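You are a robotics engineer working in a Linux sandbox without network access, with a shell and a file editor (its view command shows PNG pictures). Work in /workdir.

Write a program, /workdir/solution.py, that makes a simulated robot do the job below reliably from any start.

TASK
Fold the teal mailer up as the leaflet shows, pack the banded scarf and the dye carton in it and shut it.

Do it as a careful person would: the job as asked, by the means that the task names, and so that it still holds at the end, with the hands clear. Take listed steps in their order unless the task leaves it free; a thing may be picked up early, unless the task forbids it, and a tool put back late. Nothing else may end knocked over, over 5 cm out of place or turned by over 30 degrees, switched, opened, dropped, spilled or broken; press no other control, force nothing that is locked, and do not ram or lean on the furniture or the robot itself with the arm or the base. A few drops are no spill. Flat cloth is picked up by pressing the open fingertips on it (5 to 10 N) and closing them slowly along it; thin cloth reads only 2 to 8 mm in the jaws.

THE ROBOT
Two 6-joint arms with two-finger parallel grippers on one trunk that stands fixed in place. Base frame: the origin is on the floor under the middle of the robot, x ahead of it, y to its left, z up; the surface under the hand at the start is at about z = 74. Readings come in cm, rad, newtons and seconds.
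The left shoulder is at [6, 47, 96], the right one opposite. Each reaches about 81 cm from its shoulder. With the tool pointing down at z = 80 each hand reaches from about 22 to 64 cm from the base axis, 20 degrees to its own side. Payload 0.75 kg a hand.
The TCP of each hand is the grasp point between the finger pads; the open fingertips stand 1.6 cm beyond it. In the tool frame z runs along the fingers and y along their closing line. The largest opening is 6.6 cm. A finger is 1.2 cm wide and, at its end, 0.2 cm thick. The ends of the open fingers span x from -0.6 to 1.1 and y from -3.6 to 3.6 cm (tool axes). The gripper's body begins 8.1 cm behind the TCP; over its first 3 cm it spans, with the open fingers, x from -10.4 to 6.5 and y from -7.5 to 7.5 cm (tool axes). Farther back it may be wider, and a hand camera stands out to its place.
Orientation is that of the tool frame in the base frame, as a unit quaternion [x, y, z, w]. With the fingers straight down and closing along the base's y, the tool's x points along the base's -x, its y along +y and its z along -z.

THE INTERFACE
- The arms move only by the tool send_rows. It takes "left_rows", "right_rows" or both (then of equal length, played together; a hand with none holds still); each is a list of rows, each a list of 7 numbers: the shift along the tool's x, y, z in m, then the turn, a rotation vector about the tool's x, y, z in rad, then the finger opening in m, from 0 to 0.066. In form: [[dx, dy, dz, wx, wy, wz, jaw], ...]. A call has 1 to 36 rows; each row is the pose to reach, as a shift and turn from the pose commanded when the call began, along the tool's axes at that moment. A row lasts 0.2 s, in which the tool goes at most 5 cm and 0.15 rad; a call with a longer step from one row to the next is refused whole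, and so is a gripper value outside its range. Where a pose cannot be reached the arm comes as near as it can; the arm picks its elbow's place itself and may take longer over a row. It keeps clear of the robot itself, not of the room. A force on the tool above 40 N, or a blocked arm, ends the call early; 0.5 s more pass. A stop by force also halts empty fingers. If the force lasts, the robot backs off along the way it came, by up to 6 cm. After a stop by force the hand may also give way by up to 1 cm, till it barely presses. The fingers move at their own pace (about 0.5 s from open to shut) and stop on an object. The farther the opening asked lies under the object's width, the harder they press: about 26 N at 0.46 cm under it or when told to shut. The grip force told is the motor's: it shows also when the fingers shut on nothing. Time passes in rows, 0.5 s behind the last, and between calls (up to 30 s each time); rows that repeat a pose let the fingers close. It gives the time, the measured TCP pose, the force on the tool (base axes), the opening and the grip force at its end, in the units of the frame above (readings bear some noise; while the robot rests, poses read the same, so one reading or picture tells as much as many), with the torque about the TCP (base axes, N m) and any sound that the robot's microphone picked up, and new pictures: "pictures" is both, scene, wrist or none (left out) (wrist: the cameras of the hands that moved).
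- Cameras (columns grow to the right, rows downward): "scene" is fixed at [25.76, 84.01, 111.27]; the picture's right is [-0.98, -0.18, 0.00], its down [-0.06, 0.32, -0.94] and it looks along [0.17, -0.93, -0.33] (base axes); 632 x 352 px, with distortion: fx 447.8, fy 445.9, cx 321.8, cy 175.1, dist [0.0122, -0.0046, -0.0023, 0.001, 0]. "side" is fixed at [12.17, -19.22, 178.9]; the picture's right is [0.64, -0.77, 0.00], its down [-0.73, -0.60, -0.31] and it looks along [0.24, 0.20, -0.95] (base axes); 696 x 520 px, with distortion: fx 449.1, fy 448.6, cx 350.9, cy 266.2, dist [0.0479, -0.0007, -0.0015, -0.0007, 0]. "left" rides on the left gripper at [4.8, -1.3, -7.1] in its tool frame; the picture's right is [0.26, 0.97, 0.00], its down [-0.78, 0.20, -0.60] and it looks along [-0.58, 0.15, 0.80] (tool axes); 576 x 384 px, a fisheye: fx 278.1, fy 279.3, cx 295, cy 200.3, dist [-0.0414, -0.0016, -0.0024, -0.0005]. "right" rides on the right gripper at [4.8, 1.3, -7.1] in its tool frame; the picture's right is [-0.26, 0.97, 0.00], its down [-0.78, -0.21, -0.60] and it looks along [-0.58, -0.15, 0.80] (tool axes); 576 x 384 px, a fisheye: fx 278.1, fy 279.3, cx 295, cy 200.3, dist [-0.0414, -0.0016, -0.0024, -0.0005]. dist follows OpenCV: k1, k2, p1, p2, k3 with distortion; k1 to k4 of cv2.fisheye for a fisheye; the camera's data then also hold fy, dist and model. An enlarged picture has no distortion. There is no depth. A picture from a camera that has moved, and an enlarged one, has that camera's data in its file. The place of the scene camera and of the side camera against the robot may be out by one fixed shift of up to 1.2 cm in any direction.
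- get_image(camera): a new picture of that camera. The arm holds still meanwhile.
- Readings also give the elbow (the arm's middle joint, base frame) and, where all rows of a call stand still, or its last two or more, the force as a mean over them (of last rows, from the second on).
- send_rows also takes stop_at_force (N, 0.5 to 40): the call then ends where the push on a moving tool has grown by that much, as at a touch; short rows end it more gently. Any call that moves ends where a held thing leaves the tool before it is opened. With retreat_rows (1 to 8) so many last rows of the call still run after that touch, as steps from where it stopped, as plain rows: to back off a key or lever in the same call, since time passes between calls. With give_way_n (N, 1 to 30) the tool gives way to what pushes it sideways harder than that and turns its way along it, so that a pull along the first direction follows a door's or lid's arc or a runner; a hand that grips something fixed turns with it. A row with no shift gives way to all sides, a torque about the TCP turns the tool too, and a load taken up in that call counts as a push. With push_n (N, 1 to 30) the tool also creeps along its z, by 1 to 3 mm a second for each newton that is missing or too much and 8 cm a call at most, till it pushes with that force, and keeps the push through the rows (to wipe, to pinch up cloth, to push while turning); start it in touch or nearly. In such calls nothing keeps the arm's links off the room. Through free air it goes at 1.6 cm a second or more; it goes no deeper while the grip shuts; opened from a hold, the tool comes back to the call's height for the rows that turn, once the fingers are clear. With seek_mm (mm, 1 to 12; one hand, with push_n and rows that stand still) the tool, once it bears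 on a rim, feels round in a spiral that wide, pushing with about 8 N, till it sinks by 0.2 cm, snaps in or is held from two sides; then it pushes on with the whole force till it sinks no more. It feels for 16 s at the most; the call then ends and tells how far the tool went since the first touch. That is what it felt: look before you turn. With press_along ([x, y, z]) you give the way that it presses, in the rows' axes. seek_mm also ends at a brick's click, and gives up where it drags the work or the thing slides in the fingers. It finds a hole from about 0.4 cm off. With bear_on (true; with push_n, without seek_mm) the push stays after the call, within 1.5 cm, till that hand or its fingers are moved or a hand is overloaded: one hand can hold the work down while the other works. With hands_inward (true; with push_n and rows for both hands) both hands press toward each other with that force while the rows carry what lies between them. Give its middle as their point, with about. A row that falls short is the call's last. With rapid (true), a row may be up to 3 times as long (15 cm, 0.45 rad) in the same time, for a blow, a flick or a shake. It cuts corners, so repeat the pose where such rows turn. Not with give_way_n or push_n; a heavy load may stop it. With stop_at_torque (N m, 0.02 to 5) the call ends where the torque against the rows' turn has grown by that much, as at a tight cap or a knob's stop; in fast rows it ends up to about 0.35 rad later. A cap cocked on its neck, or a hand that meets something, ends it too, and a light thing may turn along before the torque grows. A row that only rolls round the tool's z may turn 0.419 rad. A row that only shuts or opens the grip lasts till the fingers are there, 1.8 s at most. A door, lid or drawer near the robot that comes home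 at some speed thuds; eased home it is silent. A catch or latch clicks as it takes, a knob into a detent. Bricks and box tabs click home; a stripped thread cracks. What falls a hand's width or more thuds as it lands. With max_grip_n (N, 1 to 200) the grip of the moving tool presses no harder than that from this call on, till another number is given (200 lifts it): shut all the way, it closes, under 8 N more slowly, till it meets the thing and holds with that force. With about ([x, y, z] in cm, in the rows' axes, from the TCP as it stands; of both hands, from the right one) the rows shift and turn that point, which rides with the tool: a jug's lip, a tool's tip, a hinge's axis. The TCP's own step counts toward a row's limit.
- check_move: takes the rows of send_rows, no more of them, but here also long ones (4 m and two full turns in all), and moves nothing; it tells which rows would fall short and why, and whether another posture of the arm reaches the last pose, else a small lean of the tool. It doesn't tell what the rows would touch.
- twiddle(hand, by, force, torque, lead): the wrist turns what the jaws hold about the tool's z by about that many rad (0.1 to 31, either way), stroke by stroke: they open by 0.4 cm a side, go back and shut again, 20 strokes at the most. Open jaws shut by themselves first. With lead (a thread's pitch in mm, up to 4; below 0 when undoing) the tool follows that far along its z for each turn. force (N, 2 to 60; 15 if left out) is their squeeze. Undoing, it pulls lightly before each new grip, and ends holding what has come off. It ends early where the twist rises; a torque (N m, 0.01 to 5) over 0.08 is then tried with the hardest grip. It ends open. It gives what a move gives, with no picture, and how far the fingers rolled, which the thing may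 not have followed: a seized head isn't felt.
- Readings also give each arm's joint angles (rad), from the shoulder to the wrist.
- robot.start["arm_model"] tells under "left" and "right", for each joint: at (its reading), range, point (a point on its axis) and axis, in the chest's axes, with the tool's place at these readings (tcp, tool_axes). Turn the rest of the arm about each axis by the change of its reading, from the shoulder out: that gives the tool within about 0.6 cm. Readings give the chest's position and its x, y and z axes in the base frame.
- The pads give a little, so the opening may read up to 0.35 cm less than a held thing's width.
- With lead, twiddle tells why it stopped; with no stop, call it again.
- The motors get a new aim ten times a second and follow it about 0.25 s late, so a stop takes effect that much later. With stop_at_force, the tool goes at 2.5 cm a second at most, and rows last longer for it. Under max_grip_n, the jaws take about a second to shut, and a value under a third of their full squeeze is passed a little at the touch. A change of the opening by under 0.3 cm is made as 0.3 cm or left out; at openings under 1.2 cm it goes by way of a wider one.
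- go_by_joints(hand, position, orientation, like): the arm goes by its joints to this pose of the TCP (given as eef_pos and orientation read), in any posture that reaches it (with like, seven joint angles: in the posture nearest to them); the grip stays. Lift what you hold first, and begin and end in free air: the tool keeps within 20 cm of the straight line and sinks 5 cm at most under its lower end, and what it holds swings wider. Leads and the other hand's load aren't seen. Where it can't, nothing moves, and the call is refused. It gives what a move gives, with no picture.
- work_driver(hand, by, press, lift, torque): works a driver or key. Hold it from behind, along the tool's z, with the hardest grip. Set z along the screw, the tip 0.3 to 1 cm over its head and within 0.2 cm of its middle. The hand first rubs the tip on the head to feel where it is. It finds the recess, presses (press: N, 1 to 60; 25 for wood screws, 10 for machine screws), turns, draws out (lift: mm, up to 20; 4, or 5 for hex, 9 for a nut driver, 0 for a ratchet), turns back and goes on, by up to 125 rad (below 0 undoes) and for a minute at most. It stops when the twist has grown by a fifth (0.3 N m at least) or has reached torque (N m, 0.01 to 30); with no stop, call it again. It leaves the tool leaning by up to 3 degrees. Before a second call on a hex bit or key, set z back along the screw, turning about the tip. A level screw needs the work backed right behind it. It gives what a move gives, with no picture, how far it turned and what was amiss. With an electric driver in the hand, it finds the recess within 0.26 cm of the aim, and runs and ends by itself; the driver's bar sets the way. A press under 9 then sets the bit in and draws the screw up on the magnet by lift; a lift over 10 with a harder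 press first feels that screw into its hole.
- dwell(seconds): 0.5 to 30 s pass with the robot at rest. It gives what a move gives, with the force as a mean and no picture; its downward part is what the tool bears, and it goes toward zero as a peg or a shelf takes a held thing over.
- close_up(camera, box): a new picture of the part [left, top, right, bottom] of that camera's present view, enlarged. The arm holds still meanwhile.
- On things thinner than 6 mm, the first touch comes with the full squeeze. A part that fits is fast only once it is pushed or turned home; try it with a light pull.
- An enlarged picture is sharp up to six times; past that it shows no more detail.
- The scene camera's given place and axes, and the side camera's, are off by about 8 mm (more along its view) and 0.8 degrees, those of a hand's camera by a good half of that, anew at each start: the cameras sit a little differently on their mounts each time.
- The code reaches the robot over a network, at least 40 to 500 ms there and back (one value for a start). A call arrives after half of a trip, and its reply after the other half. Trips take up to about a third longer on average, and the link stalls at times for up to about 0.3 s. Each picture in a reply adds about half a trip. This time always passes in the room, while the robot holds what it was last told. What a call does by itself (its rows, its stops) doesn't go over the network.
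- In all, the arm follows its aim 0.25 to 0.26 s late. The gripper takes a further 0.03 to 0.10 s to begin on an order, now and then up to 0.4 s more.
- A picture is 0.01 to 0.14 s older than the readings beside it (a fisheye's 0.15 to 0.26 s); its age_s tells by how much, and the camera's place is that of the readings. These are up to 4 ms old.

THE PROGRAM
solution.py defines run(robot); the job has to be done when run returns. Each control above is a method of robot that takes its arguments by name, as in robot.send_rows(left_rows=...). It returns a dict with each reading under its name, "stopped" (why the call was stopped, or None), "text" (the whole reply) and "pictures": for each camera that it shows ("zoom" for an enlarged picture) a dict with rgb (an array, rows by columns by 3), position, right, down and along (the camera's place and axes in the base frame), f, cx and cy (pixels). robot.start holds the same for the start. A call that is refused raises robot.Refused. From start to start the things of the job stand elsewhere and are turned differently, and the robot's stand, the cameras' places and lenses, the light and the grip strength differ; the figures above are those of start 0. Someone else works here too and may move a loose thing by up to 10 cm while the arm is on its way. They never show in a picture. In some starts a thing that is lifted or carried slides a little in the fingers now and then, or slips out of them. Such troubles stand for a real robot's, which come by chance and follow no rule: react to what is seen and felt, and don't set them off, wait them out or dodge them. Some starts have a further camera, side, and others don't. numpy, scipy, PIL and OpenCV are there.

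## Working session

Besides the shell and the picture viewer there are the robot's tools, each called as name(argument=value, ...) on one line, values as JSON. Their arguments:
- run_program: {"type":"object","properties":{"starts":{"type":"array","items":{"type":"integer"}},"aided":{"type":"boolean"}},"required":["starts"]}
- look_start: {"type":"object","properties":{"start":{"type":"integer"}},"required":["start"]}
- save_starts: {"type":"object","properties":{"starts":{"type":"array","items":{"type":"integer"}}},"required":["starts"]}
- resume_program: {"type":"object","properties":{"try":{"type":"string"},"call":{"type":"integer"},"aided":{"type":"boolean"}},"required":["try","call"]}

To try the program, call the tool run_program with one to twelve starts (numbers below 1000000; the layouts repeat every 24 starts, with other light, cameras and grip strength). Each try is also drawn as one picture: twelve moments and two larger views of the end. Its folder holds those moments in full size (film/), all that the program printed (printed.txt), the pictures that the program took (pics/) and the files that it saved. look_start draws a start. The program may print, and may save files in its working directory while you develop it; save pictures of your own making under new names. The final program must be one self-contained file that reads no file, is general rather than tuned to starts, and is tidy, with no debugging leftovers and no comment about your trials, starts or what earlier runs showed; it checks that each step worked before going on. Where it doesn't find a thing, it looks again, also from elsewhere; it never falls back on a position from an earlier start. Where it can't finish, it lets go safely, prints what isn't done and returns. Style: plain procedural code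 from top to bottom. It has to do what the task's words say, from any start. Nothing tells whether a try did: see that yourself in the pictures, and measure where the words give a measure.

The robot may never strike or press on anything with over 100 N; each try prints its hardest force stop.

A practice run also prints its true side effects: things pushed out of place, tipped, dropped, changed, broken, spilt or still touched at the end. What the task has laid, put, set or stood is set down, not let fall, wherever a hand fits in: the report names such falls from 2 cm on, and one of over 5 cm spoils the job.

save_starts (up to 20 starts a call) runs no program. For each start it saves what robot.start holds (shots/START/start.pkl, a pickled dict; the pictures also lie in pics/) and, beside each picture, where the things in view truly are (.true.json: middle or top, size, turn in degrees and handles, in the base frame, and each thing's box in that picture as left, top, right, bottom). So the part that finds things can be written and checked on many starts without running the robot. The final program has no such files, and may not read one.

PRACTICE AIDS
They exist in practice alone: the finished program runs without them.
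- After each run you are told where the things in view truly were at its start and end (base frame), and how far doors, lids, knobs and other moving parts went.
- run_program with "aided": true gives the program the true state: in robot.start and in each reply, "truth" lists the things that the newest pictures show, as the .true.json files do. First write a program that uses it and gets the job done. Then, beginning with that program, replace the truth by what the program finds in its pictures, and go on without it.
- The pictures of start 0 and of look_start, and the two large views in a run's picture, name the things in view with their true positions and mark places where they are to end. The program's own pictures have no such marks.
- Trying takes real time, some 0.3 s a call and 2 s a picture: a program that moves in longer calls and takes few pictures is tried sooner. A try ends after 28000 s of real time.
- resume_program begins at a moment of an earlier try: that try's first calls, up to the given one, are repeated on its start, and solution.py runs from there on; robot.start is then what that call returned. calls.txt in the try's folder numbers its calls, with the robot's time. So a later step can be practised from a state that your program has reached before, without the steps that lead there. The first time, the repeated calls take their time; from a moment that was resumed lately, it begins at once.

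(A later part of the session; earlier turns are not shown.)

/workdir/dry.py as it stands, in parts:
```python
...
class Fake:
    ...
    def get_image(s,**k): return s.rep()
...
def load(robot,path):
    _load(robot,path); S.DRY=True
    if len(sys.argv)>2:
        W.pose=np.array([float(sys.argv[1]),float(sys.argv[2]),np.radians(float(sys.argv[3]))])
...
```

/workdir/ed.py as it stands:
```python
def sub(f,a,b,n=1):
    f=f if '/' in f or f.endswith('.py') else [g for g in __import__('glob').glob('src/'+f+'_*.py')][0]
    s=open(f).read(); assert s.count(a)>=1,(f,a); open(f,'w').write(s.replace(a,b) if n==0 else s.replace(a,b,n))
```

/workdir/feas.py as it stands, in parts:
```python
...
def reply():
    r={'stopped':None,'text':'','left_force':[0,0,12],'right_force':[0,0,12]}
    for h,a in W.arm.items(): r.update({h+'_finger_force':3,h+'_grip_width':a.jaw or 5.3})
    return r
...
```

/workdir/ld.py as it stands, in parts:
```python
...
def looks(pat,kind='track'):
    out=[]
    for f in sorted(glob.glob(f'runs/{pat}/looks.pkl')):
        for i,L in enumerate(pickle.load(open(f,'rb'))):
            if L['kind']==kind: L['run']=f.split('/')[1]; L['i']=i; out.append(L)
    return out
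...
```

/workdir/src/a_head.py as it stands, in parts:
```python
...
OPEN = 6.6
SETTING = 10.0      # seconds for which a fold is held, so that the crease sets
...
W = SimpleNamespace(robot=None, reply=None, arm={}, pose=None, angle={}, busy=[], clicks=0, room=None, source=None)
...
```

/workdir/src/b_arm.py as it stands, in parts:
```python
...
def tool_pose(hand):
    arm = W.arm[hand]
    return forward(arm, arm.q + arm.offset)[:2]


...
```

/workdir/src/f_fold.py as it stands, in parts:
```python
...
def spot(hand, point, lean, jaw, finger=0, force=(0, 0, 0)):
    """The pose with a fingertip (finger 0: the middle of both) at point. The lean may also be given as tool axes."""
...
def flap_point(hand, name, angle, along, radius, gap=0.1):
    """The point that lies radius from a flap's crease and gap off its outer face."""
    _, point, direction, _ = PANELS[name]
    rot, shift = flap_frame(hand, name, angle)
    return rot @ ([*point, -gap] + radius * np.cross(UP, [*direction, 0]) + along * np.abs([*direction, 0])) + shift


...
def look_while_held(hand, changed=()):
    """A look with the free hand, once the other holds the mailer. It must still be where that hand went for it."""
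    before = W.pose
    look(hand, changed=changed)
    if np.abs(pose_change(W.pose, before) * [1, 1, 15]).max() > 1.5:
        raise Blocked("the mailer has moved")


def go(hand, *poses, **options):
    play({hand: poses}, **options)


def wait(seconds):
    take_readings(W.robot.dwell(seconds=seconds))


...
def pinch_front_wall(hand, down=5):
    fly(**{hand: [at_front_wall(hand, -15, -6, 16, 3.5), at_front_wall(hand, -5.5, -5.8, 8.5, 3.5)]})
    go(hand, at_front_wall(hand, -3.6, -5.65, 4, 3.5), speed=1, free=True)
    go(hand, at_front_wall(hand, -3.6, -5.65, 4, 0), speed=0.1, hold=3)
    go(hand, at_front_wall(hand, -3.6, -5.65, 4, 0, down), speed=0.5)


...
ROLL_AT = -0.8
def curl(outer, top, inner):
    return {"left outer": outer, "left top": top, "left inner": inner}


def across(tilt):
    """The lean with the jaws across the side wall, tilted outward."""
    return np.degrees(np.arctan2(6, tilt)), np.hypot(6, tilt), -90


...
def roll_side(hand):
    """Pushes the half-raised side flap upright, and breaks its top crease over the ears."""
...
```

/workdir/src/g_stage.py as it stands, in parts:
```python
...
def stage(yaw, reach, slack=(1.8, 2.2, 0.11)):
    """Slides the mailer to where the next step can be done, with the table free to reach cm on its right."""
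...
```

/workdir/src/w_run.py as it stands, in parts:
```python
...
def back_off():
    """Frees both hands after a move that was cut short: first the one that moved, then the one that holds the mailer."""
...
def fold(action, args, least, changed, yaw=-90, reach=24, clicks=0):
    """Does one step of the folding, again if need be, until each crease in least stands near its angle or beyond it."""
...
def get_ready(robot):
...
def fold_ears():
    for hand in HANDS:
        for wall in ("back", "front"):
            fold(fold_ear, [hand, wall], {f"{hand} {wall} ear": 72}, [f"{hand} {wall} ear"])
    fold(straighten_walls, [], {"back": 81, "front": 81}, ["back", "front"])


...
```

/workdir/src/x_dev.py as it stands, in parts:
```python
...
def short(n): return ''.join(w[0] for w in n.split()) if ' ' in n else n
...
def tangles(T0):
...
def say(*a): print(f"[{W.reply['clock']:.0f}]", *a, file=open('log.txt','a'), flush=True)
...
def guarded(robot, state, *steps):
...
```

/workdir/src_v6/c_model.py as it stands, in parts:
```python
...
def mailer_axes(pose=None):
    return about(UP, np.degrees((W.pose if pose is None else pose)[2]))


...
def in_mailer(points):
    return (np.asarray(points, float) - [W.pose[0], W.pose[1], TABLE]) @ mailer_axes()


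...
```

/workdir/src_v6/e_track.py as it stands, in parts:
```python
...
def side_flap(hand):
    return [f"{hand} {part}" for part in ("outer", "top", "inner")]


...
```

View /workdir/runs/075_start25/pics/335_right.png

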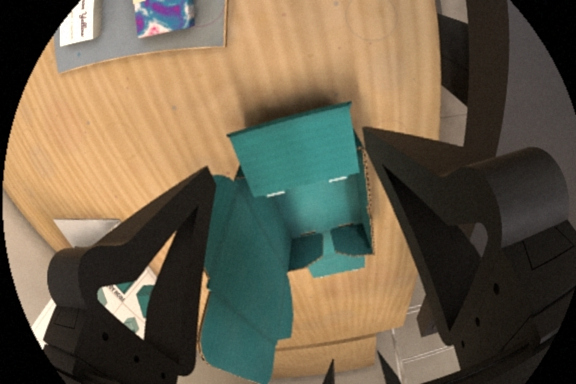

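View /workdir/runs/075_start25/pics/335_left.png

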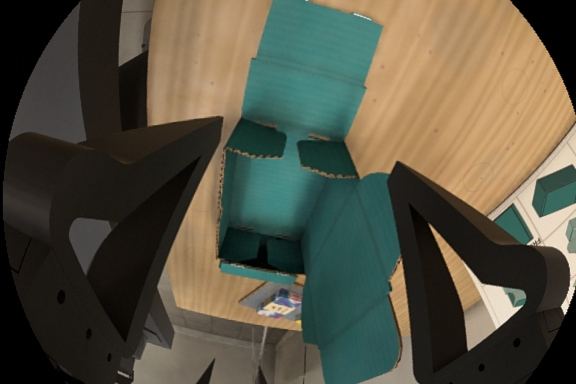

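```bash
cd /workdir; cat src/d_cal.py | sed -n 1,60p; grep -n "def pictures" -A14 src/*.py; tail -5 runs/075_start25/calls.txt; grep -n "" runs/075_start25/calls.txt | sed -n 283,300p | cut -c1-200; python3 - <<'E'
import json,glob
f=sorted(glob.glob('shots/*/pics/*.true.json'))[:1] or sorted(glob.glob('shots/*/*.true.json'))[:1]
print(f)
import pickle
L=pickle.load(open('runs/075_start25/looks.pkl','rb'))
for k,v in L[5]['truth'].items(): print(k,{a:b for a,b in v.items() if a not in('name','box')})
E
```

```text
# ---------------------------------------------------------------- seeing the fingers and the flat blank

def finger_corners(jaw, s):
    """Corners of the last 3.2 cm of a finger in the tool frame: four at its end, four behind."""
    y = jaw / 2
    return np.array([(0.87, y, 1.6), (0.87, y + 0.21, 1.6), (-0.11, y + 0.21, 1.6), (-0.11, y, 1.6),
                     (1.52, y + 0.31, -1.6), (1.52, y + 1.57, -1.6), (-1.25, y + 1.57, -1.6),
                     (-1.25, y + 0.31, -1.6)]) * [1, s, 1]


def finger_silhouette(jaw, eye):
    """Points on the fingers' outline as seen from eye, with the edge's direction and the way out of the finger."""
    faces = [(0, 1, 2, 3), (0, 1, 5, 4), (1, 2, 6, 5), (2, 3, 7, 6), (3, 0, 4, 7)]
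    found = []
    for s in (1, -1):
        c = finger_corners(jaw, s)
        facing = []
        for f in faces:
            n = np.cross(c[f[2]] - c[f[0]], c[f[3]] - c[f[1]])
            facing.append(n @ (c[f[0]] - c.mean(0)) * (n @ (eye - c[f[0]])) > 0)
        for i in range(5):
            for j in range(i):
                ends = c[sorted(set(faces[i]) & set(faces[j]))]
                if len(ends) == 2 and facing[i] != facing[j] and np.linalg.norm(ends[1] - ends[0]) > 0.5:
                    along = unit(ends[1] - ends[0])
                    found += [(p, along, unit(p - c.mean(0)))
                              for p in np.linspace(ends[0] + 0.15 * along, ends[1] - 0.15 * along, 12)]
    return [np.array(a) for a in zip(*found)]


def edge_normals(cam, points, along, outward):
    uv = project(cam, points)
    n = (project(cam, points + 0.02 * along) - uv)[:, ::-1] * [1, -1]
    n /= np.linalg.norm(n, axis=1)[:, None] + 1e-9
    return uv, n * np.sign(np.sum(n * (project(cam, points + 0.02 * outward) - uv), 1))[:, None]


def find_drop(image, uv, normal, reach, ratio):
    """Where, within reach pixels along each normal, the image falls most steeply to under ratio of its value."""
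    steps = np.arange(-reach - 3, reach + 3.1, 0.5)
    profile = sample(image, uv[:, None] + steps[None, :, None] * normal[:, None])
    fall = profile[:, :-4] - profile[:, 4:]
    score = fall[:, 4:-4] * (profile[:, 10:-2] < ratio * profile[:, :-12]) / (1 + (steps[6:-6] / reach) ** 2)
    k, i = score.argmax(1) + 4, np.arange(len(uv))
    a, b, c = fall[i, k - 1], fall[i, k], fall[i, k + 1]
    shift = steps[k + 2] + np.clip(0.25 * (a - c) / np.minimum(a - 2 * b + c, -1e-3), -0.5, 0.5)
    return uv + shift[:, None] * normal, score.max(1)


def align_camera(cam, points, seen, normal, weight, scale, stiffness, home=None):
    """Moves the camera so that the points fall on the edges seen. Gives it, the misses and the information matrix."""
    for _ in range(3):
        miss = np.sum((project(cam, points) - seen) * normal, 1)
        jac = np.array([np.sum((project(nudged(cam, d), points) - seen) * normal, 1) - miss
                        for d in np.eye(6) * 1e-4]).T / 1e-4
        w = weight / (1 + (miss / scale) ** 2)
        info = jac.T @ (jac * w[:, None])
        away = np.r_[cam["position"] - home["position"], turn_of(cam["R"] @ home["R"].T)] if home else np.zeros(6)
        cam = nudged(cam, -np.linalg.solve(info + np.diag(stiffness), jac.T @ (w * miss) + stiffness * away))
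    return cam, miss, info
src/d_cal.py:99:def pictures(*hands):
src/d_cal.py-100-    play({hand: [Pose(*W.arm[hand].goal, W.arm[hand].jaw, W.arm[hand].force)] for hand in hands}, pictures="wrist")
src/d_cal.py-101-    return [hand_camera(hand, W.reply["pictures"][hand]) for hand in hands]
src/d_cal.py-102-
src/d_cal.py-103-
src/d_cal.py-104-def colours(cam):
src/d_cal.py-105-    """Which pixels show the teal card, and which the wooden table."""
src/d_cal.py-106-    r, g, b = cv2.split(cv2.GaussianBlur(cam["rgb"].astype(np.float32), (0, 0), 0.8))
src/d_cal.py-107-    warmth = (r - b) / (r + b + 20) * (r > 70)
src/d_cal.py-108-    return (g - r > 0.17 * (g + r + 10)) & (b < 1.25 * g), warmth > 0.55 * np.median(np.r_[warmth[warmth > 0.12], 0.25])
src/d_cal.py-109-
src/d_cal.py-110-
src/d_cal.py-111-def pick(image, uv):
src/d_cal.py-112-    """The image's nearest pixels, and 0 outside it."""
src/d_cal.py-113-    u, v = np.rint(uv[..., 0]).astype(int), np.rint(uv[..., 1]).astype(int)
338 936.5 s send_rows
339 937.5 s go_by_joints
340 938.5 s go_by_joints
341 945.4 s send_rows
342 946.4 s send_rows
283:283 796.8 s send_rows
284:284 803.5 s send_rows
285:285 804.5 s send_rows
286:286 813.9 s send_rows
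287:287 815.7 s send_rows
288:288 817.3 s send_rows
289:289 818.8 s send_rows
290:290 819.8 s send_rows
291:291 820.8 s send_rows
292:292 825.4 s send_rows
293:293 830.7 s send_rows
294:294 832.5 s send_rows
295:295 833.9 s send_rows
296:296 835.3 s send_rows
297:297 837.1 s send_rows
298:298 838.7 s send_rows
299:299 840.1 s send_rows
300:300 842.0 s send_rows
['shots/0/pics/000_left.true.json']
teal mailer {'centre': [37.2, 5.6, 74.2], 'size': [18.6, 11.3, 0.3], 'yaw': -89.0, 'tilt': 0, 'foot_top_z': [74.0, 74.3]}
banded scarf {'centre': [44.2, -24.2, 75.8], 'size': [11.4, 5.4, 1.9], 'yaw': 74.0, 'tilt': 0, 'foot_top_z': [74.9, 76.8]}
inside {'top': [37.6, 5.6, 74.3], 'size': [14.2, 8.6], 'yaw': -89.0}
dye carton {'centre': [53.6, -27.6, 75.8], 'size': [9.0, 5.2, 1.8], 'yaw': 65.0, 'tilt': 0, 'foot_top_z': [74.9, 76.7]}
left front ear {'centre': [33.9, 14.2, 77.2], 'handles': [[35.8, 14.0, 76.8]], 'moves': 'turns', 'axis': [0.0, 0.0, -1.0], 'pivot': [31.4, 14.5, 77.4], 'now': 97.8, 'shut_open': [90.0, 0.0]}
front wall {'centre': [31.6, 5.5, 77.3], 'moves': 'turns', 'axis': [-0.02, 1.0, 0.0], 'pivot': [31.6, 5.5, 74.1], 'now': 89.8, 'shut_open': [90.0, 0.0]}
left back ear {'centre': [40.7, 14.3, 77.5], 'handles': [[38.8, 13.9, 77.4]], 'moves': 'turns', 'axis': [0.16, 0.0, 0.99], 'pivot': [43.2, 14.7, 77.3], 'now': 99.2, 'shut_open': [90.0, 0.0]}
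left outer wall {'centre': [37.0, 18.1, 74.2], 'moves': 'turns', 'axis': [1.0, 0.02, 0.0], 'pivot': [37.0, 15.0, 74.2], 'now': 0.2, 'shut_open': [90.0, 0.0]}
back wall {'centre': [43.4, 5.8, 77.3], 'moves': 'turns', 'axis': [0.02, -1.0, 0.0], 'pivot': [42.9, 5.7, 74.2], 'now': 80.8, 'shut_open': [90.0, 0.0]}
left wall top {'centre': [36.9, 21.6, 74.2], 'moves': 'turns', 'axis': [1.0, 0.02, 0.0], 'pivot': [36.9, 21.3, 74.2], 'now': -0.6, 'shut_open': [90.0, 0.0]}
right lid wing {'centre': [45.0, -4.7, 85.8], 'handles': [[45.2, -7.0, 87.0]], 'moves': 'turns', 'axis': [-0.16, 0.0, -0.99], 'pivot': [44.9, -2.4, 85.6], 'now': 0.0, 'shut_open': [90.0, 0.0]}
right front ear {'centre': [34.2, -3.4, 77.2], 'handles': [[36.2, -3.4, 76.8]], 'moves': 'turns', 'axis': [0.0, 0.0, 1.0], 'pivot': [31.7, -3.5, 77.4], 'now': 89.6, 'shut_open': [90.0, 0.0]}
right wall top {'centre': [37.5, -7.6, 79.4], 'moves': 'turns', 'axis': [-1.0, -0.02, 0.0], 'pivot': [37.5, -7.6, 79.1], 'now': 39.2, 'shut_open': [90.0, 0.0]}
right inner wall {'centre': [37.4, -4.6, 80.7], 'handles': [[37.4, -2.4, 81.4]], 'moves': 'turns', 'axis': [-1.0, -0.02, 0.0], 'pivot': [37.5, -7.6, 79.8], 'now': 71.5, 'shut_open': [90.0, 0.0]}
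lid {'centre': [44.7, 5.8, 85.8], 'moves': 'turns', 'axis': [0.02, -1.0, 0.0], 'pivot': [43.9, 5.8, 80.4], 'now': -0.0, 'shut_open': [90.0, 0.0]}
left lid wing {'centre': [44.6, 16.3, 85.8], 'handles': [[44.7, 18.6, 87.0]], 'moves': 'turns', 'axis': [0.16, 0.0, 0.99], 'pivot': [44.6, 14.0, 85.6], 'now': -0.1, 'shut_open': [90.0, 0.0]}
```

```bash
cd /workdir; cat >> src/x_dev.py <<'E'
def probe(label, hand='right', cams=('left', 'right', 'scene')):
    T = {}
    for c in cams:
        r = W.robot.get_image(camera=c); T.update({t['name'].replace('teal mailer ', ''): t for t in r.get('truth', [])})
    A = tangles(T); p, rot = tool_pose(hand); h = hand
    say('PROBE', label, ' '.join(f"{short(k)}={A[k]:.1f}" for k in (h+' outer', h+' top', h+' inner', 'back', 'front', h+' back ear', h+' front ear') if k in A),
        'tip', in_mailer(p+rot@[0.38,0,1.6]).round(1), 'F', (np.array(W.reply[h+'_force'])@mailer_axes()).round(), 'g', W.reply[h+'_grip_width'], W.reply[h+'_finger_force'],
        'tilt', T.get('teal mailer', {}).get('tilt'), T.get('teal mailer', {}).get('foot_top_z'), 'clicks', W.clicks)
E
cat > exp/e54.py <<'E'
def step1():
    hand='right'; flap=side_flap(hand)
    fold(lift_side, [hand], {flap[0]: 20}, flap, -90, 24)
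    stage(-90, 12.5)
    pinch_front_wall('left')
    look_while_held(hand)
def step2():
    hand='right'
    def astride(angles, outer, inner):
        a = flap_point(hand, "left outer", curl(*angles), ROLL_AT, outer)
        b = flap_point(hand, "left inner", curl(*angles), ROLL_AT, inner)
        tilt = np.degrees(np.arctan2((b - a)[2], (b - a)[0]))
        return spot(hand, b, across(tilt), min(np.linalg.norm(b - a) - 0.2, OPEN), 1)
    def at(z, jaw, down=0):
        return spot(hand, (max(jaw, 1) / 2 - 9.5, ROLL_AT, z), across(0), jaw, force=(0, 0, -down))
    probe('start')
    roll_side(hand); probe('rolled')
    go(hand, astride((90, 88, 45), 3.0, 3.2), speed=0.5); probe('astride1')
    go(hand, astride((90, 88, 55), 2.0, 4.6), speed=0.5); probe('astride2')
    low, grip = 1.6, 12
    go(hand, at(low + 0.2, 2.6), speed=0.2); probe('2.6')
    go(hand, at(low, 2.0), speed=0.2); probe('2.0')
    go(hand, at(low + 0.2, 1.4), speed=0.2); probe('1.4')
    go(hand, at(low + 0.5, 0.5), speed=0.2, hold=2); probe('0.5')
    go(hand, at(low + 0.5, 1.3), at(2.5, 1.3), speed=0.4, hold=2); probe('reopen')
    go(hand, at(2.5, 0), hold=6, max_grip_n=grip); probe('shut')
    go(hand, at(0.9, 0, 5), speed=0.3, hold=2); probe('down')
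    W.robot.close_up(camera='left', box=[150,60,450,300])
def run(robot):
    W.bias = np.zeros(3)
    guarded(robot,'/workdir/runs/073_start25/fold_ears.state',step1,step2)
E
./build.sh exp/e54.py
```

```text
(no output)
```

resume_program(try="073_start25", call=206, aided=true)

```text
start 25: the program ran to its end; ended at 756 s after 88 calls; force stops 0; side effects: order box front is still touched; order box right side is still touched; order box right inner is still touched; picture: runs/076_start25/film.png
truly, at the start (base frame, cm): teal mailer middle [31.9, 18.0, 74.1], turned -95.0 degrees; banded scarf middle [44.2, -24.2, 75.8], turned 74.0 degrees; teal mailer inside top [32.3, 18.0, 74.3], turned -95.0 degrees; dye carton middle [53.6, -27.6, 75.8], turned 65.0 degrees; teal mailer back wall middle [40.7, 17.3, 74.1], turned to -0.0 degrees (shut 90.0, open 0.0); teal mailer front wall middle [23.2, 18.7, 74.1], turned to 0.0 degrees (shut 90.0, open 0.0); teal mailer right outer wall middle [30.9, 5.6, 74.1], turned to -0.0 degrees (shut 90.0, open 0.0); teal mailer right back ear middle [39.6, 5.9, 74.1], turned to 0.0 degrees (shut 90.0, open 0.0); teal mailer right front ear middle [22.3, 7.3, 74.1], turned to -0.0 degrees (shut 90.0, open 0.0); teal mailer right wall top middle [30.6, 2.1, 74.1], turned to 0.0 degrees (shut 90.0, open 0.0); teal mailer left outer wall middle [32.9, 30.5, 74.1], turned to -0.0 degrees (shut 90.0, open 0.0); teal mailer left back ear middle [41.5, 28.8, 74.1], turned to 0.0 degrees (shut 90.0, open 0.0); teal mailer right inner wall middle [30.3, -1.3, 74.1], turned to 0.0 degrees (shut 90.0, open 0.0); teal mailer left front ear middle [24.2, 30.2, 74.1], turned to -0.0 degrees (shut 90.0,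 open 0.0); teal mailer lid middle [49.3, 16.6, 74.1], turned to -0.0 degrees (shut 90.0, open 0.0); teal mailer left wall top middle [33.2, 34.0, 74.1], turned to 0.0 degrees (shut 90.0, open 0.0)
truly, at the end (base frame, cm): teal mailer middle [37.0, 5.6, 74.1], turned -90.0 degrees; banded scarf middle [44.2, -24.2, 75.8], turned 74.0 degrees; teal mailer inside top [37.4, 5.6, 74.3], turned -90.0 degrees; dye carton middle [53.6, -27.6, 75.8], turned 65.0 degrees; teal mailer right outer wall middle [37.1, -3.8, 77.3], turned to 90.0 degrees (shut 90.0, open 0.0); teal mailer right inner wall middle [37.1, -3.1, 77.5], turned to 107.4 degrees (shut 90.0, open 0.0); teal mailer right front ear middle [33.9, -3.5, 77.2], turned to 89.6 degrees (shut 90.0, open 0.0); teal mailer right wall top middle [37.1, -3.4, 80.6], turned to 72.7 degrees (shut 90.0, open 0.0); teal mailer right back ear middle [40.6, -3.4, 77.5], turned to 89.6 degrees (shut 90.0, open 0.0); teal mailer front wall middle [31.4, 5.5, 77.3], turned to 89.3 degrees (shut 90.0, open 0.0); teal mailer left front ear middle [33.8, 14.2, 77.2], turned to 97.9 degrees (shut 90.0, open 0.0); teal mailer left back ear middle [40.6, 14.2, 77.5], turned to 99.3 degrees (shut 90.0, open 0.0); teal mailer left outer wall middle [37.0, 18.1, 74.2], turned to 0.5 degrees (shut 90.0, open 0.0); teal mailer back wall middle [43.1, 5.6, 77.3], turned to 82.7 degrees (shut 90.0, open 0.0); teal mailer right lid wing middle [44.2, -4.9, 85.9], turned to 0.0 degrees (shut 90.0, open 0.0); teal mailer left wall top middle [37.0, 21.5, 74.2], turned to -0.6 degrees (shut 90.0, open 0.0)
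truly, parts that move: teal mailer back wall turns from 90 (shut) to 0 (open) degrees: -0 at the start, -0 to 83.1 on the way, 82.7 at the end; teal mailer front wall turns from 90 (shut) to 0 (open) degrees: 0 at the start, 0 to 90 on the way, 89.3 at the end; teal mailer right outer wall turns from 90 (shut) to 0 (open) degrees: -0 at the start, -0 to 91 on the way, 90 at the end; teal mailer right back ear turns from 90 (shut) to 0 (open) degrees: 0 at the start, 0 to 99.6 on the way, 89.6 at the end; teal mailer right front ear turns from 90 (shut) to 0 (open) degrees: -0 at the start, -0 to 111.8 on the way, 89.6 at the end; teal mailer right wall top turns from 90 (shut) to 0 (open) degrees: 0 at the start, -1.4 to 74.2 on the way, 72.7 at the end; teal mailer left outer wall turns from 90 (shut) to 0 (open) degrees: -0 at the start, -0 to 0.6 on the way, 0.5 at the end; teal mailer left back ear turns from 90 (shut) to 0 (open) degrees: 0 at the start, 0 to 99.4 on the way, 99.3 at the end
DONE 754.2
```

```bash
cd /workdir; cat runs/076_start25/log.txt | cut -c1-260; ls runs/076_start25/pics | tail -12; grep -n "" runs/076_start25/calls.txt | sed -n 28,60p
```

```text
[612] step1/lift_side/look_while_held (37.3,12.5,-89)  ERR (-0.0,0.5,-0) 
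[661] step1 (37.3,12.5,-88) ro=34 rt=3 ri=22 ERR (-0.1,0.4,0) 
[661] slide (37.3,12.5,-88) > (36.5,6.0,-90) goal (36.5,6.0,-90)
[690] step1/stage (36.9,6.2,-89)  ERR (-0.0,0.3,0) 
[706] step1/look_while_held (37.1,6.0,-90)  ERR (0.0,0.3,-1) 
[706] STATE step1 real 156
[706] PROBE start rt=1.3 ri=22.5 back=79.5 front=89.6 rfe=97.4 tip [17.8 -1.3 17.9] F [ 9. -9. -2.] g 6.6 0.1 tilt 0 [74.0, 74.3] clicks 0
[725] PROBE rolled ro=91.0 rt=71.8 ri=46.5 back=80.1 front=89.7 rbe=97.6 rfe=111.7 tip [ 8.4 -0.7  6. ] F [15. -9. 17.] g 1.8 8.3 tilt 0 [74.0, 74.3] clicks 0
[728] PROBE astride1 ro=90.6 rt=74.2 ri=55.2 back=81.0 front=89.9 rbe=95.5 rfe=97.5 tip [ 7.7 -0.6  4.2] F [-2.  1.  8.] g 3.5 1.0 tilt 0 [74.0, 74.3] clicks 0
[731] PROBE astride2 ro=89.9 rt=73.7 ri=69.1 back=81.3 front=89.9 rbe=93.1 rfe=97.5 tip [ 7.5 -0.7  2.8] F [12. -7.  5.] g 3.81 0.7 tilt 0 [74.0, 74.3] clicks 0
[734] PROBE 2.6 ro=89.5 rt=72.8 ri=89.4 back=81.6 front=89.9 rbe=90.6 rfe=92.9 tip [ 8.2 -0.7  2. ] F [14. -7.  4.] g 2.46 1.0 tilt 0 [74.0, 74.3] clicks 0
[737] PROBE 2.0 ro=89.8 rt=72.5 ri=96.4 back=81.8 front=89.9 rbe=90.8 rfe=92.1 tip [ 8.4 -0.7  1.8] F [-14.   8.  -2.] g 1.89 0.7 tilt 0 [74.0, 74.3] clicks 0
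[740]   TEXT step2 stopped in row 2 (right hand): the held thing left the tool; the commanded pose is now the measured one
[741] PROBE 1.4 ro=89.7 rt=69.5 ri=106.7 back=82.0 front=89.8 rbe=89.7 rfe=89.5 tip [ 8.7 -0.7  1.9] F [-18.   9.  -5.] g 1.28 3.2 tilt 0 [74.0, 74.3] clicks 0
[744] PROBE 0.5 ro=90.0 rt=69.1 ri=110.9 back=82.3 front=89.7 rbe=89.6 rfe=89.6 tip [ 9.  -0.7  1.8] F [-19.  10.  -3.] g 0.84 18.4 tilt 0 [74.0, 74.3] clicks 0
[747] PROBE reopen ro=89.9 rt=67.5 ri=110.7 back=82.3 front=89.7 rbe=89.6 rfe=89.6 tip [ 9.  -0.9  2.1] F [ 2. -1. -7.] g 1.36 0.5 tilt 0 [74.0, 74.3] clicks 0
[750] PROBE shut ro=90.1 rt=67.5 ri=112.5 back=82.3 front=89.7 rbe=89.6 rfe=89.6 tip [ 9.  -0.8  2.2] F [-14.   7.  -2.] g 0.88 9.9 tilt 0 [74.0, 74.4] clicks 0
[754] PROBE down ro=90.0 rt=72.4 ri=107.7 back=82.7 front=89.3 rbe=89.6 rfe=89.6 tip [ 9.  -0.7  0.8] F [-7.  3. 14.] g 0.88 11.3 tilt 0 [74.0, 74.3] clicks 0
[754] STATE step2 real 272
336_right.json
336_right.png
337_scene.json
337_scene.png
339_left.json
339_left.png
340_right.json
340_right.png
341_scene.json
341_scene.png
342_zoom.json
342_zoom.png
28:28 60.8 s send_rows
29:29 62.6 s send_rows
30:30 65.0 s send_rows
31:31 66.4 s send_rows
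32:32 68.0 s send_rows
33:33 69.1 s go_by_joints
34:34 70.1 s go_by_joints
35:35 73.4 s send_rows
36:36 74.4 s send_rows
37:37 80.6 s send_rows
38:38 81.6 s send_rows
39:39 84.8 s send_rows
40:40 85.8 s send_rows
41:41 88.8 s send_rows
42:42 89.8 s send_rows
43:43 94.2 s send_rows
44:44 95.2 s send_rows
45:45 99.6 s send_rows
46:46 100.6 s send_rows
47:47 104.0 s send_rows
48:48 105.0 s send_rows
49:49 109.1 s send_rows
50:50 110.0 s send_rows
51:51 112.9 s send_rows
52:52 114.4 s send_rows
53:53 117.0 s send_rows
54:54 121.0 s send_rows
55:55 122.0 s send_rows
56:56 127.0 s send_rows
57:57 128.4 s send_rows
58:58 133.2 s send_rows
59:59 135.1 s send_rows
60:60 138.5 s send_rows
```

View /workdir/runs/076_start25/pics/342_zoom.png

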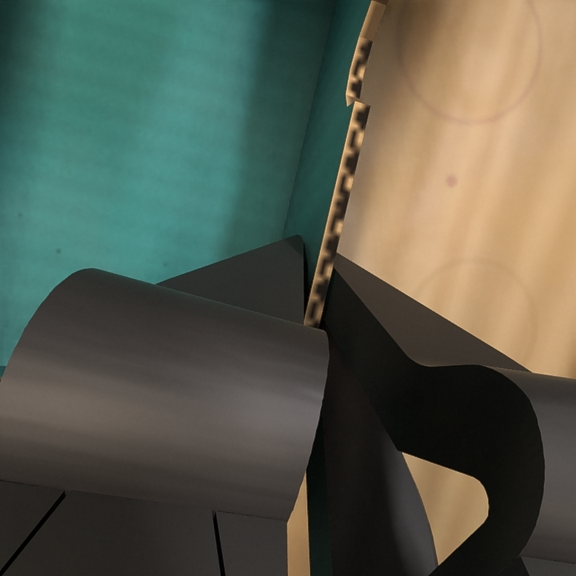

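```bash
cd /workdir; tail -n +225 runs/076_start25/calls.txt | head -40; ls runs/076_start25/pics | head -30
```

```text
225 649.2 s send_rows
226 650.8 s send_rows
227 653.0 s send_rows
228 659.7 s send_rows
229 660.8 s send_rows
230 670.4 s send_rows
231 672.2 s send_rows
232 673.9 s send_rows
233 674.9 s send_rows
234 677.7 s send_rows
235 678.7 s send_rows
236 680.4 s send_rows
237 682.7 s send_rows
238 689.0 s send_rows
239 690.2 s send_rows
240 699.6 s send_rows
241 701.5 s send_rows
242 703.0 s send_rows
243 704.4 s send_rows
244 705.4 s send_rows
245 706.3 s send_rows
246 706.9 s get_image
247 707.3 s get_image
248 707.7 s get_image
249 711.1 s send_rows
250 713.1 s send_rows
251 717.5 s send_rows
252 722.4 s send_rows
253 725.0 s send_rows
254 725.2 s get_image
255 725.7 s get_image
256 726.1 s get_image
257 728.3 s send_rows
258 728.6 s get_image
259 729.0 s get_image
260 729.4 s get_image
261 731.2 s send_rows
262 731.5 s get_image
263 732.0 s get_image
264 732.5 s get_image
251_left.json
251_left.png
251_right.json
251_right.png
257_right.json
257_right.png
275_left.json
275_left.png
275_right.json
275_right.png
286_left.json
286_left.png
286_right.json
286_right.png
292_right.json
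292_right.png
294_left.json
294_left.png
295_right.json
295_right.png
296_scene.json
296_scene.png
302_left.json
302_left.png
303_right.json
303_right.png
304_scene.json
304_scene.png
306_left.json
306_left.png
```

```bash
cd /workdir; python3 - <<'E'
import pickle,glob,numpy as np
for d in sorted(glob.glob('runs/07[23]_*')):
    try: L=pickle.load(open(d+'/looks.pkl','rb'))
    except Exception as e: print(d,e); continue
    T=[l for l in L if l['kind']=='track']
    out=[]
    for a,b in zip(T,T[1:]):
        if a['changed'] and 'held' not in a['where'] and not a['where'].startswith(('pack','shut')):
            n=''.join(w[0] for w in a['changed'][0].split())
            t=a.get('tangle',{})
            out.append(f"{n}:{b['angle']['back']:.0f}/{b['angle']['front']:.0f}"+(f"({t.get('back',0):.0f})" if t else ''))
    print(d[5:], ' '.join(out))
E
```

```text
072_start0 b:48/-0(48) f:46/48(46) f:45/87(45) b:87/87(87) lbe:77/87(77) lfe:77/77(77) rbe:76/77(76) rfe:76/78(76) b:88/88(88) ro:87/88(87) ro:87/88(87) ro:70/73(70) ro:88/88(88)
072_start15 b:48/-0(48) f:46/45(46) f:45/87(45) b:87/87(87) lbe:77/87(77) lfe:76/78(76) rbe:76/78(76) rfe:76/78(76) b:88/87(88) ro:86/87(86) ro:88/90(88) lo:88/91(88) lo:89/90(89)
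072_start16 b:48/-0(48) f:45/50(45) f:45/86(45) b:83/86(83) lbe:75/86(75) lfe:75/77(75) rbe:74/77(74) rfe:74/77(74) b:87/87(87) ro:85/87(85) ro:88/90(88) lo:88/91(88) lo:89/91(89)
072_start20 b:48/-0(48) f:45/45(45) f:45/85(45) b:84/84(84) lbe:74/84(74) lfe:74/77(74) rbe:74/77(74) rfe:74/76(74) b:86/85(86) ro:85/85(85) ro:88/89(88) lo:88/90(88) lo:89/90(89)
072_start3 b:47/-0(47) f:46/48(46) f:45/87(45) b:83/87(83) lbe:74/87(74) lfe:74/78(74) rbe:76/78(76) rfe:76/77(76) b:85/87(85) ro:84/87(84) ro:0/82(0)
072_start7 b:47/-0(47) f:46/45(46) f:45/86(45) b:85/85(85) lbe:75/85(75) lfe:75/77(75) rbe:75/77(75) rfe:75/77(75) b:87/86(87) ro:85/86(85) ro:88/90(88) lo:88/90(88) lo:89/90(89)
073_start24 b:48/-0 f:46/45 f:45/86 b:82/86 lbe:72/86 lfe:71/77 rbe:71/77 rfe:71/79 b:82/87 b:82/87 b:82/87
073_start25 b:47/0 f:43/46 f:44/87 b:79/88 lbe:71/87 lfe:71/79 rbe:72/79 rfe:71/79 b:83/88 ro:80/88 ro:80/89 ro:80/89 ro:80/89
073_start26 b:47/0 f:44/41 f:45/86 b:84/86 lbe:74/86 lfe:73/77 rbe:73/77 rfe:74/78 b:85/87 ro:83/86 ro:90/90 lo:90/90 lo:90/90
073_start27 
073_start28 b:47/1 f:46/48 f:45/86 b:85/86 lbe:75/86 lfe:75/77 rbe:74/77 rfe:74/78 b:87/87 ro:85/88 ro:90/90 lo:90/90 lo:90/90
073_start29 
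073_start30 b:47/-1 f:45/47 f:45/86 b:84/86 lbe:75/86 lfe:75/78 rbe:74/78 rfe:74/78 b:86/87 ro:84/87 ro:90/90 lo:90/90 lo:90/90
073_start31 b:47/1 f:44/46 f:44/87 b:85/87 lbe:75/86 lfe:74/76 rbe:74/77 rfe:74/78 b:86/87 ro:83/88 ro:90/90 lo:90/90 lo:90/90
073_start32 
073_start33 b:47/-0 f:44/48 f:44/87 b:76/87 lbe:71/87 lfe:71/77 rbe:70/77 rfe:70/78 b:82/87 b:81/87 b:82/87
073_start34 b:47/1 f:45/47 f:44/86 b:85/87 lbe:76/86 lfe:76/78 rbe:74/78 rfe:74/77 b:88/88 ro:85/88 ro:90/90 lo:90/90 lo:90/90 lo:90/90 lo:90/90 lo:90/90
073_start35 b:47/-0 f:45/50 f:43/87 b:78/87 lbe:73/87 lfe:73/78 rbe:72/78 rfe:72/80 b:83/88 ro:82/88 ro:80/89 ro:82/88 ro:81/88
```

```bash
cd /workdir; for s in 24 25 33 35 26 28 30 34; do python3 - <<E
import pickle,numpy as np
np.set_printoptions(precision=1,suppress=True,linewidth=200)
L=pickle.load(open('runs/073_start$s/log.pkl','rb'))
for e in L:
    if 'crease_back' in e['where'] and 'wait' in e['where']:
        r=e['reply']; c,sn=np.cos(e['pose'][2]),np.sin(e['pose'][2]); R=np.array([[c,-sn,0],[sn,c,0],[0,0,1]])
        A=e['arms']['left']; t=np.array([0.38,3.4,1.6]); g=A['goal'][0]+A['goal'][1]@t; n=A['now'][0]+A['now'][1]@t
        p=(n-[*e['pose'][:2],74])@R
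        print($s, 'pose',e['pose'][:2],np.degrees(e['pose'][2]).round(),'tip',p,'ang',np.degrees(np.arctan2(p[2]-0.15,p[1]-5.65)).round(),'miss',(n-g)@R,'F',np.array(r['left_force'])@R,r['left_grip_width'],r['left_finger_force'],np.degrees(A['q']).round())
E
done; ls runs/073_start25/film; sed -n 1,40p runs/073_start25/log.txt | cut -c1-200
```

```text
24 pose [37.5  6.9] -95.0 tip [-7.8  1.3  2.9] ang 147.0 miss [-0.5  0.8  0.5] F [ 0.2 10.7  4.9] 6.59 0.0 [  27.   61.   61.   35.  100. -134.]
25 pose [37.8 12.1] -93.0 tip [-7.9  1.1  2.5] ang 153.0 miss [-0.6  0.5  0. ] F [-3.5  9.3  8.9] 6.58 0.0 [  19.   57.   71.   37.  100. -144.]
33 pose [37.8 19.6] -91.0 tip [-7.8  0.8  2.3] ang 156.0 miss [-0.5  0.3 -0.1] F [-3.1  5.  13.2] 6.56 0.1 [  12.   52.   82.   28.   97. -154.]
35 pose [37.9 20.2] -92.0 tip [-7.4  0.9  2.5] ang 154.0 miss [-0.1  0.3  0. ] F [-1.9  7.8 11.3] 6.59 0.0 [  13.   53.   81.   23.   99. -151.]
26 pose [37.3  6.4] -92.0 tip [-7.7  1.4  2.8] ang 149.0 miss [-0.4  0.8  0.3] F [-2.5  8.4  9.3] 6.59 0.0 [  25.   59.   66.   41.  100. -139.]
28 pose [36.9 20.6] -90.0 tip [-7.5  1.2  2.7] ang 151.0 miss [-0.2  0.6  0.2] F [-3.1  9.  13.9] 6.6 0.0 [  10.   50.   86.   29.   94. -156.]
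30 pose [38.2 11.7] -93.0 tip [-7.7  1.4  2.8] ang 148.0 miss [-0.4  0.8  0.4] F [-1.  10.6  7.8] 6.6 0.1 [  22.   58.   69.   32.  100. -143.]
34 pose [37.6 13.4] -91.0 tip [-7.7  1.3  2.6] ang 150.0 miss [-0.4  0.7  0.1] F [-2.6  9.4 12. ] 6.5 0.0 [  19.   55.   76.   32.   97. -145.]
00_0s.png
01_45s.png
02_70s.png
03_113s.png
04_147s.png
05_212s.png
06_265s.png
07_389s.png
08_487s.png
09_674s.png
10_791s.png
11_928s.png
[23] cal 8 0.032 (31.8,18.5,-95) err  [ 1.   0.   0.1 -3.8  0.2 -0.5] [-1.1  0.3 -0.5  3.2  0.8 -0.9]
[33] slide (31.8,18.5,-95) > (36.5,11.0,-90) goal (36.5,11.0,-90)
[54] get_ready/stage (35.6,13.1,-90) 
[54] slide (35.6,13.1,-90) > (36.5,11.0,-90) goal (36.5,11.0,-90)
[74] get_ready/stage (36.5,11.6,-90) 
[110] cal 14 0.032 (36.2,11.6,-90) err  [ 1.   0.2 -0.1 -3.7  0.3 -0.6] [-1.   0.2 -0.4  3.1  0.9 -0.7]
[110] STATE ready real 165
[122] raise_walls/lift_wall/loosen_ear/look_while_held (36.4,11.6,-90) 
[157] raise_walls/lift_wall/raise_wall/look_while_held (36.4,11.8,-90) lbe=12
[185] raise_walls (36.6,11.6,-90) back=47 lbe=15
[196] raise_walls/lift_wall/loosen_ear/look_while_held (36.7,11.9,-91) 
[228] raise_walls/lift_wall/raise_wall/look_while_held (36.8,12.2,-91) lfe=14
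[255] raise_walls (37.0,11.9,-92) front=46 lfe=15
[270] raise_walls/crease_front_wall/look_while_held (37.1,12.1,-92) 
[300] raise_walls (38.0,12.1,-93) front=87 lfe=-3 rfe=-9
[314] raise_walls/crease_back_wall/look_while_held (37.8,12.1,-93) 
[353] raise_walls (36.5,12.2,-89) back=79 lbe=0
[353] STATE raise_walls real 625
[368] fold_ears/fold_ear/look_while_held (36.5,12.4,-89) 
[402] fold_ears (36.6,12.4,-89) back=71 lbe=100
[416] fold_ears/fold_ear/look_while_held (36.6,12.6,-89) 
[451] fold_ears (36.7,12.4,-89) front=79 lfe=97
[465] fold_ears/fold_ear/look_while_held (36.9,12.4,-90) 
[500] fold_ears (36.6,12.5,-89) rbe=99
[514] fold_ears/fold_ear/look_while_held (37.0,12.5,-89) 
[550] fold_ears (36.7,12.4,-89) rfe=98
[564] fold_ears/straighten_walls/look_while_held (37.0,12.5,-89) 
[597] fold_ears (36.9,12.4,-89) front=88 back=83
[597] STATE fold_ears real 1058
[614] fold_sides/lift_side/look_while_held (37.3,12.6,-89) 
[663] fold_sides (37.5,12.6,-87) ro=33 rt=7 ri=21
[663] slide (37.5,12.6,-87) > (36.5,6.0,-90) goal (36.5,6.0,-90)
[692] fold_sides/stage (36.8,6.2,-89) 
[708] fold_sides/latch_side/look_while_held (37.2,6.1,-90) 
[782] fold_sides (37.1,5.8,-89) ro=52 rt=51 ri=57 rbe=85
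[798] fold_sides/latch_side/look_while_held (37.4,5.9,-89) 
[811]   TEXT fold_sides/latch_side/squeeze_side stopped in row 14 (right hand): the force on the tool passed its limit at 40 N (the readings are from after the stop); the commanded pose is now the mea
[811] BLOCKED stopped in row 14 (right hand): the force on the tool passed its limit at 40 N (the readings are from after th ['latch_side:1118', 'squeeze_side:1090', 'go:818', 'play:237']
[830] fold_sides (37.4,5.9,-88) ro=51 rt=29 ri=44
[847] fold_sides/latch_side/look_while_held (37.6,6.0,-88) 
```

```bash
cd /workdir; python3 - <<'E'
from ed import sub
sub('f', '''(145, 3, 1), (158, 3, 1))], speed=1)
    wait(SETTING)''', '''(145, 3, 1), (158, 3, 1))], speed=1)
    wait(2.5 * SETTING)''')
sub('w', '''fold(crease_back_wall, [], {"back": 72}, ["back"])''', '''fold(crease_back_wall, [], {"back": 87}, ["back"])''')
sub('w', '''fold(straighten_walls, [], {"back": 81, "front": 81}, ["back", "front"])''', '''fold(straighten_walls, [], {"back": 86, "front": 85}, ["back", "front"])''')
sub('a', '''UPRIGHT = 85.0 ''', '''UPRIGHT = 87.0 ''')
E
cat >> src/w_run.py <<'E'
def run(robot):
    to_do = [(raise_walls, "raising the front and back walls"), (fold_ears, "folding the ears in"),
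             (fold_sides, "rolling the side walls in"), (pack_goods, "packing the scarf and the carton"),
             (shut_box, "shutting the lid")]
    try:
        get_ready(robot)
        while to_do:
            to_do[0][0]()
            to_do.pop(0)
        print("The mailer is folded, packed and shut.")
    except (Stuck, Blocked, robot.Refused) as trouble:
        with suppress(robot.Refused):
            back_off()
        print(f"Stopped: {trouble}. Not done: {', '.join(name for _, name in to_do)}.")


E
./build.sh exp/e51.py; grep -n "UPRIGHT" src/*.py; cat smoke.py | head -30; timeout 500 python3 smoke.py 3 2>&1 | tail -5
```

```text
src/a_head.py:20:UPRIGHT = 87.0      # degrees from which a wall counts as upright
src/f_fold.py:257:    if W.angle["back"] < UPRIGHT:
src/f_fold.py:263:    if W.angle["front"] < UPRIGHT:
"""offline smoke test of the late stages: fake robot, saved pictures"""
import types,pickle,numpy as np,os,ld,sys
from scipy.spatial.transform import Rotation
S=types.ModuleType('S'); exec(compile(open('solution.py').read(),'solution.py','exec'),S.__dict__); W=S.W
LL=pickle.load(open('runs/072_start7/looks.pkl','rb'))
vars(W).update(pickle.load(open('runs/072_start7/fold_sides.state','rb'))); R0=dict(W.reply); N=[0]
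class Fake:
    def rep(s):
        r=dict(R0,stopped=None,text='',pictures={}); N[0]+=1; r['clock']=N[0]
        for h,a in W.arm.items():
            q=S.inverse(a,*a.goal,a.q+a.offset)[0]-a.offset; r[h+'_joint angles']=np.insert(q,2,0).tolist(); r[h+'_grip_width']=a.jaw or 5.2
        if N[0]==FAIL: r['stopped']='stopped in row 1 (right hand): force'
        return r
    def send_rows(s,**k):
        for key in('left_rows','right_rows'): assert len(k.get(key,[0]))<=36
        return s.rep()
    def go_by_joints(s,**k): return s.rep()
    dwell=go_by_joints
W.robot=Fake(); FAIL=int(sys.argv[1])
import traceback
def pictures(*hands):
    w=[f.name for f in traceback.extract_stack()]
    i=0 if 'survey' in w else 34 if 'take_thing' in w or 'put_thing' in w else 35
    c=ld.cams(LL[i]); return c[:2] if i==0 else c[-len(hands):]
S.pictures=pictures
os.makedirs('/tmp/dry',exist_ok=True); os.chdir('/tmp/dry'); open('log.txt','w')
S.pack(S.SCARF,0.3); print(open('log.txt').read()); print(N)
[24] pack/put_thing banded scarf in mailer [ 2.55 -0.31  9.71] moved [ 2.87 -1.72  0.  ] ERR  grip 5.2
[31] pack (36.5,5.8,-87) 
[31] pack/find_thing banded scarf in mailer [ 0.74 -0.42  2.07] moved [-0.14  0.04 -0.43] ERR  grip 6.6

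[31]
```

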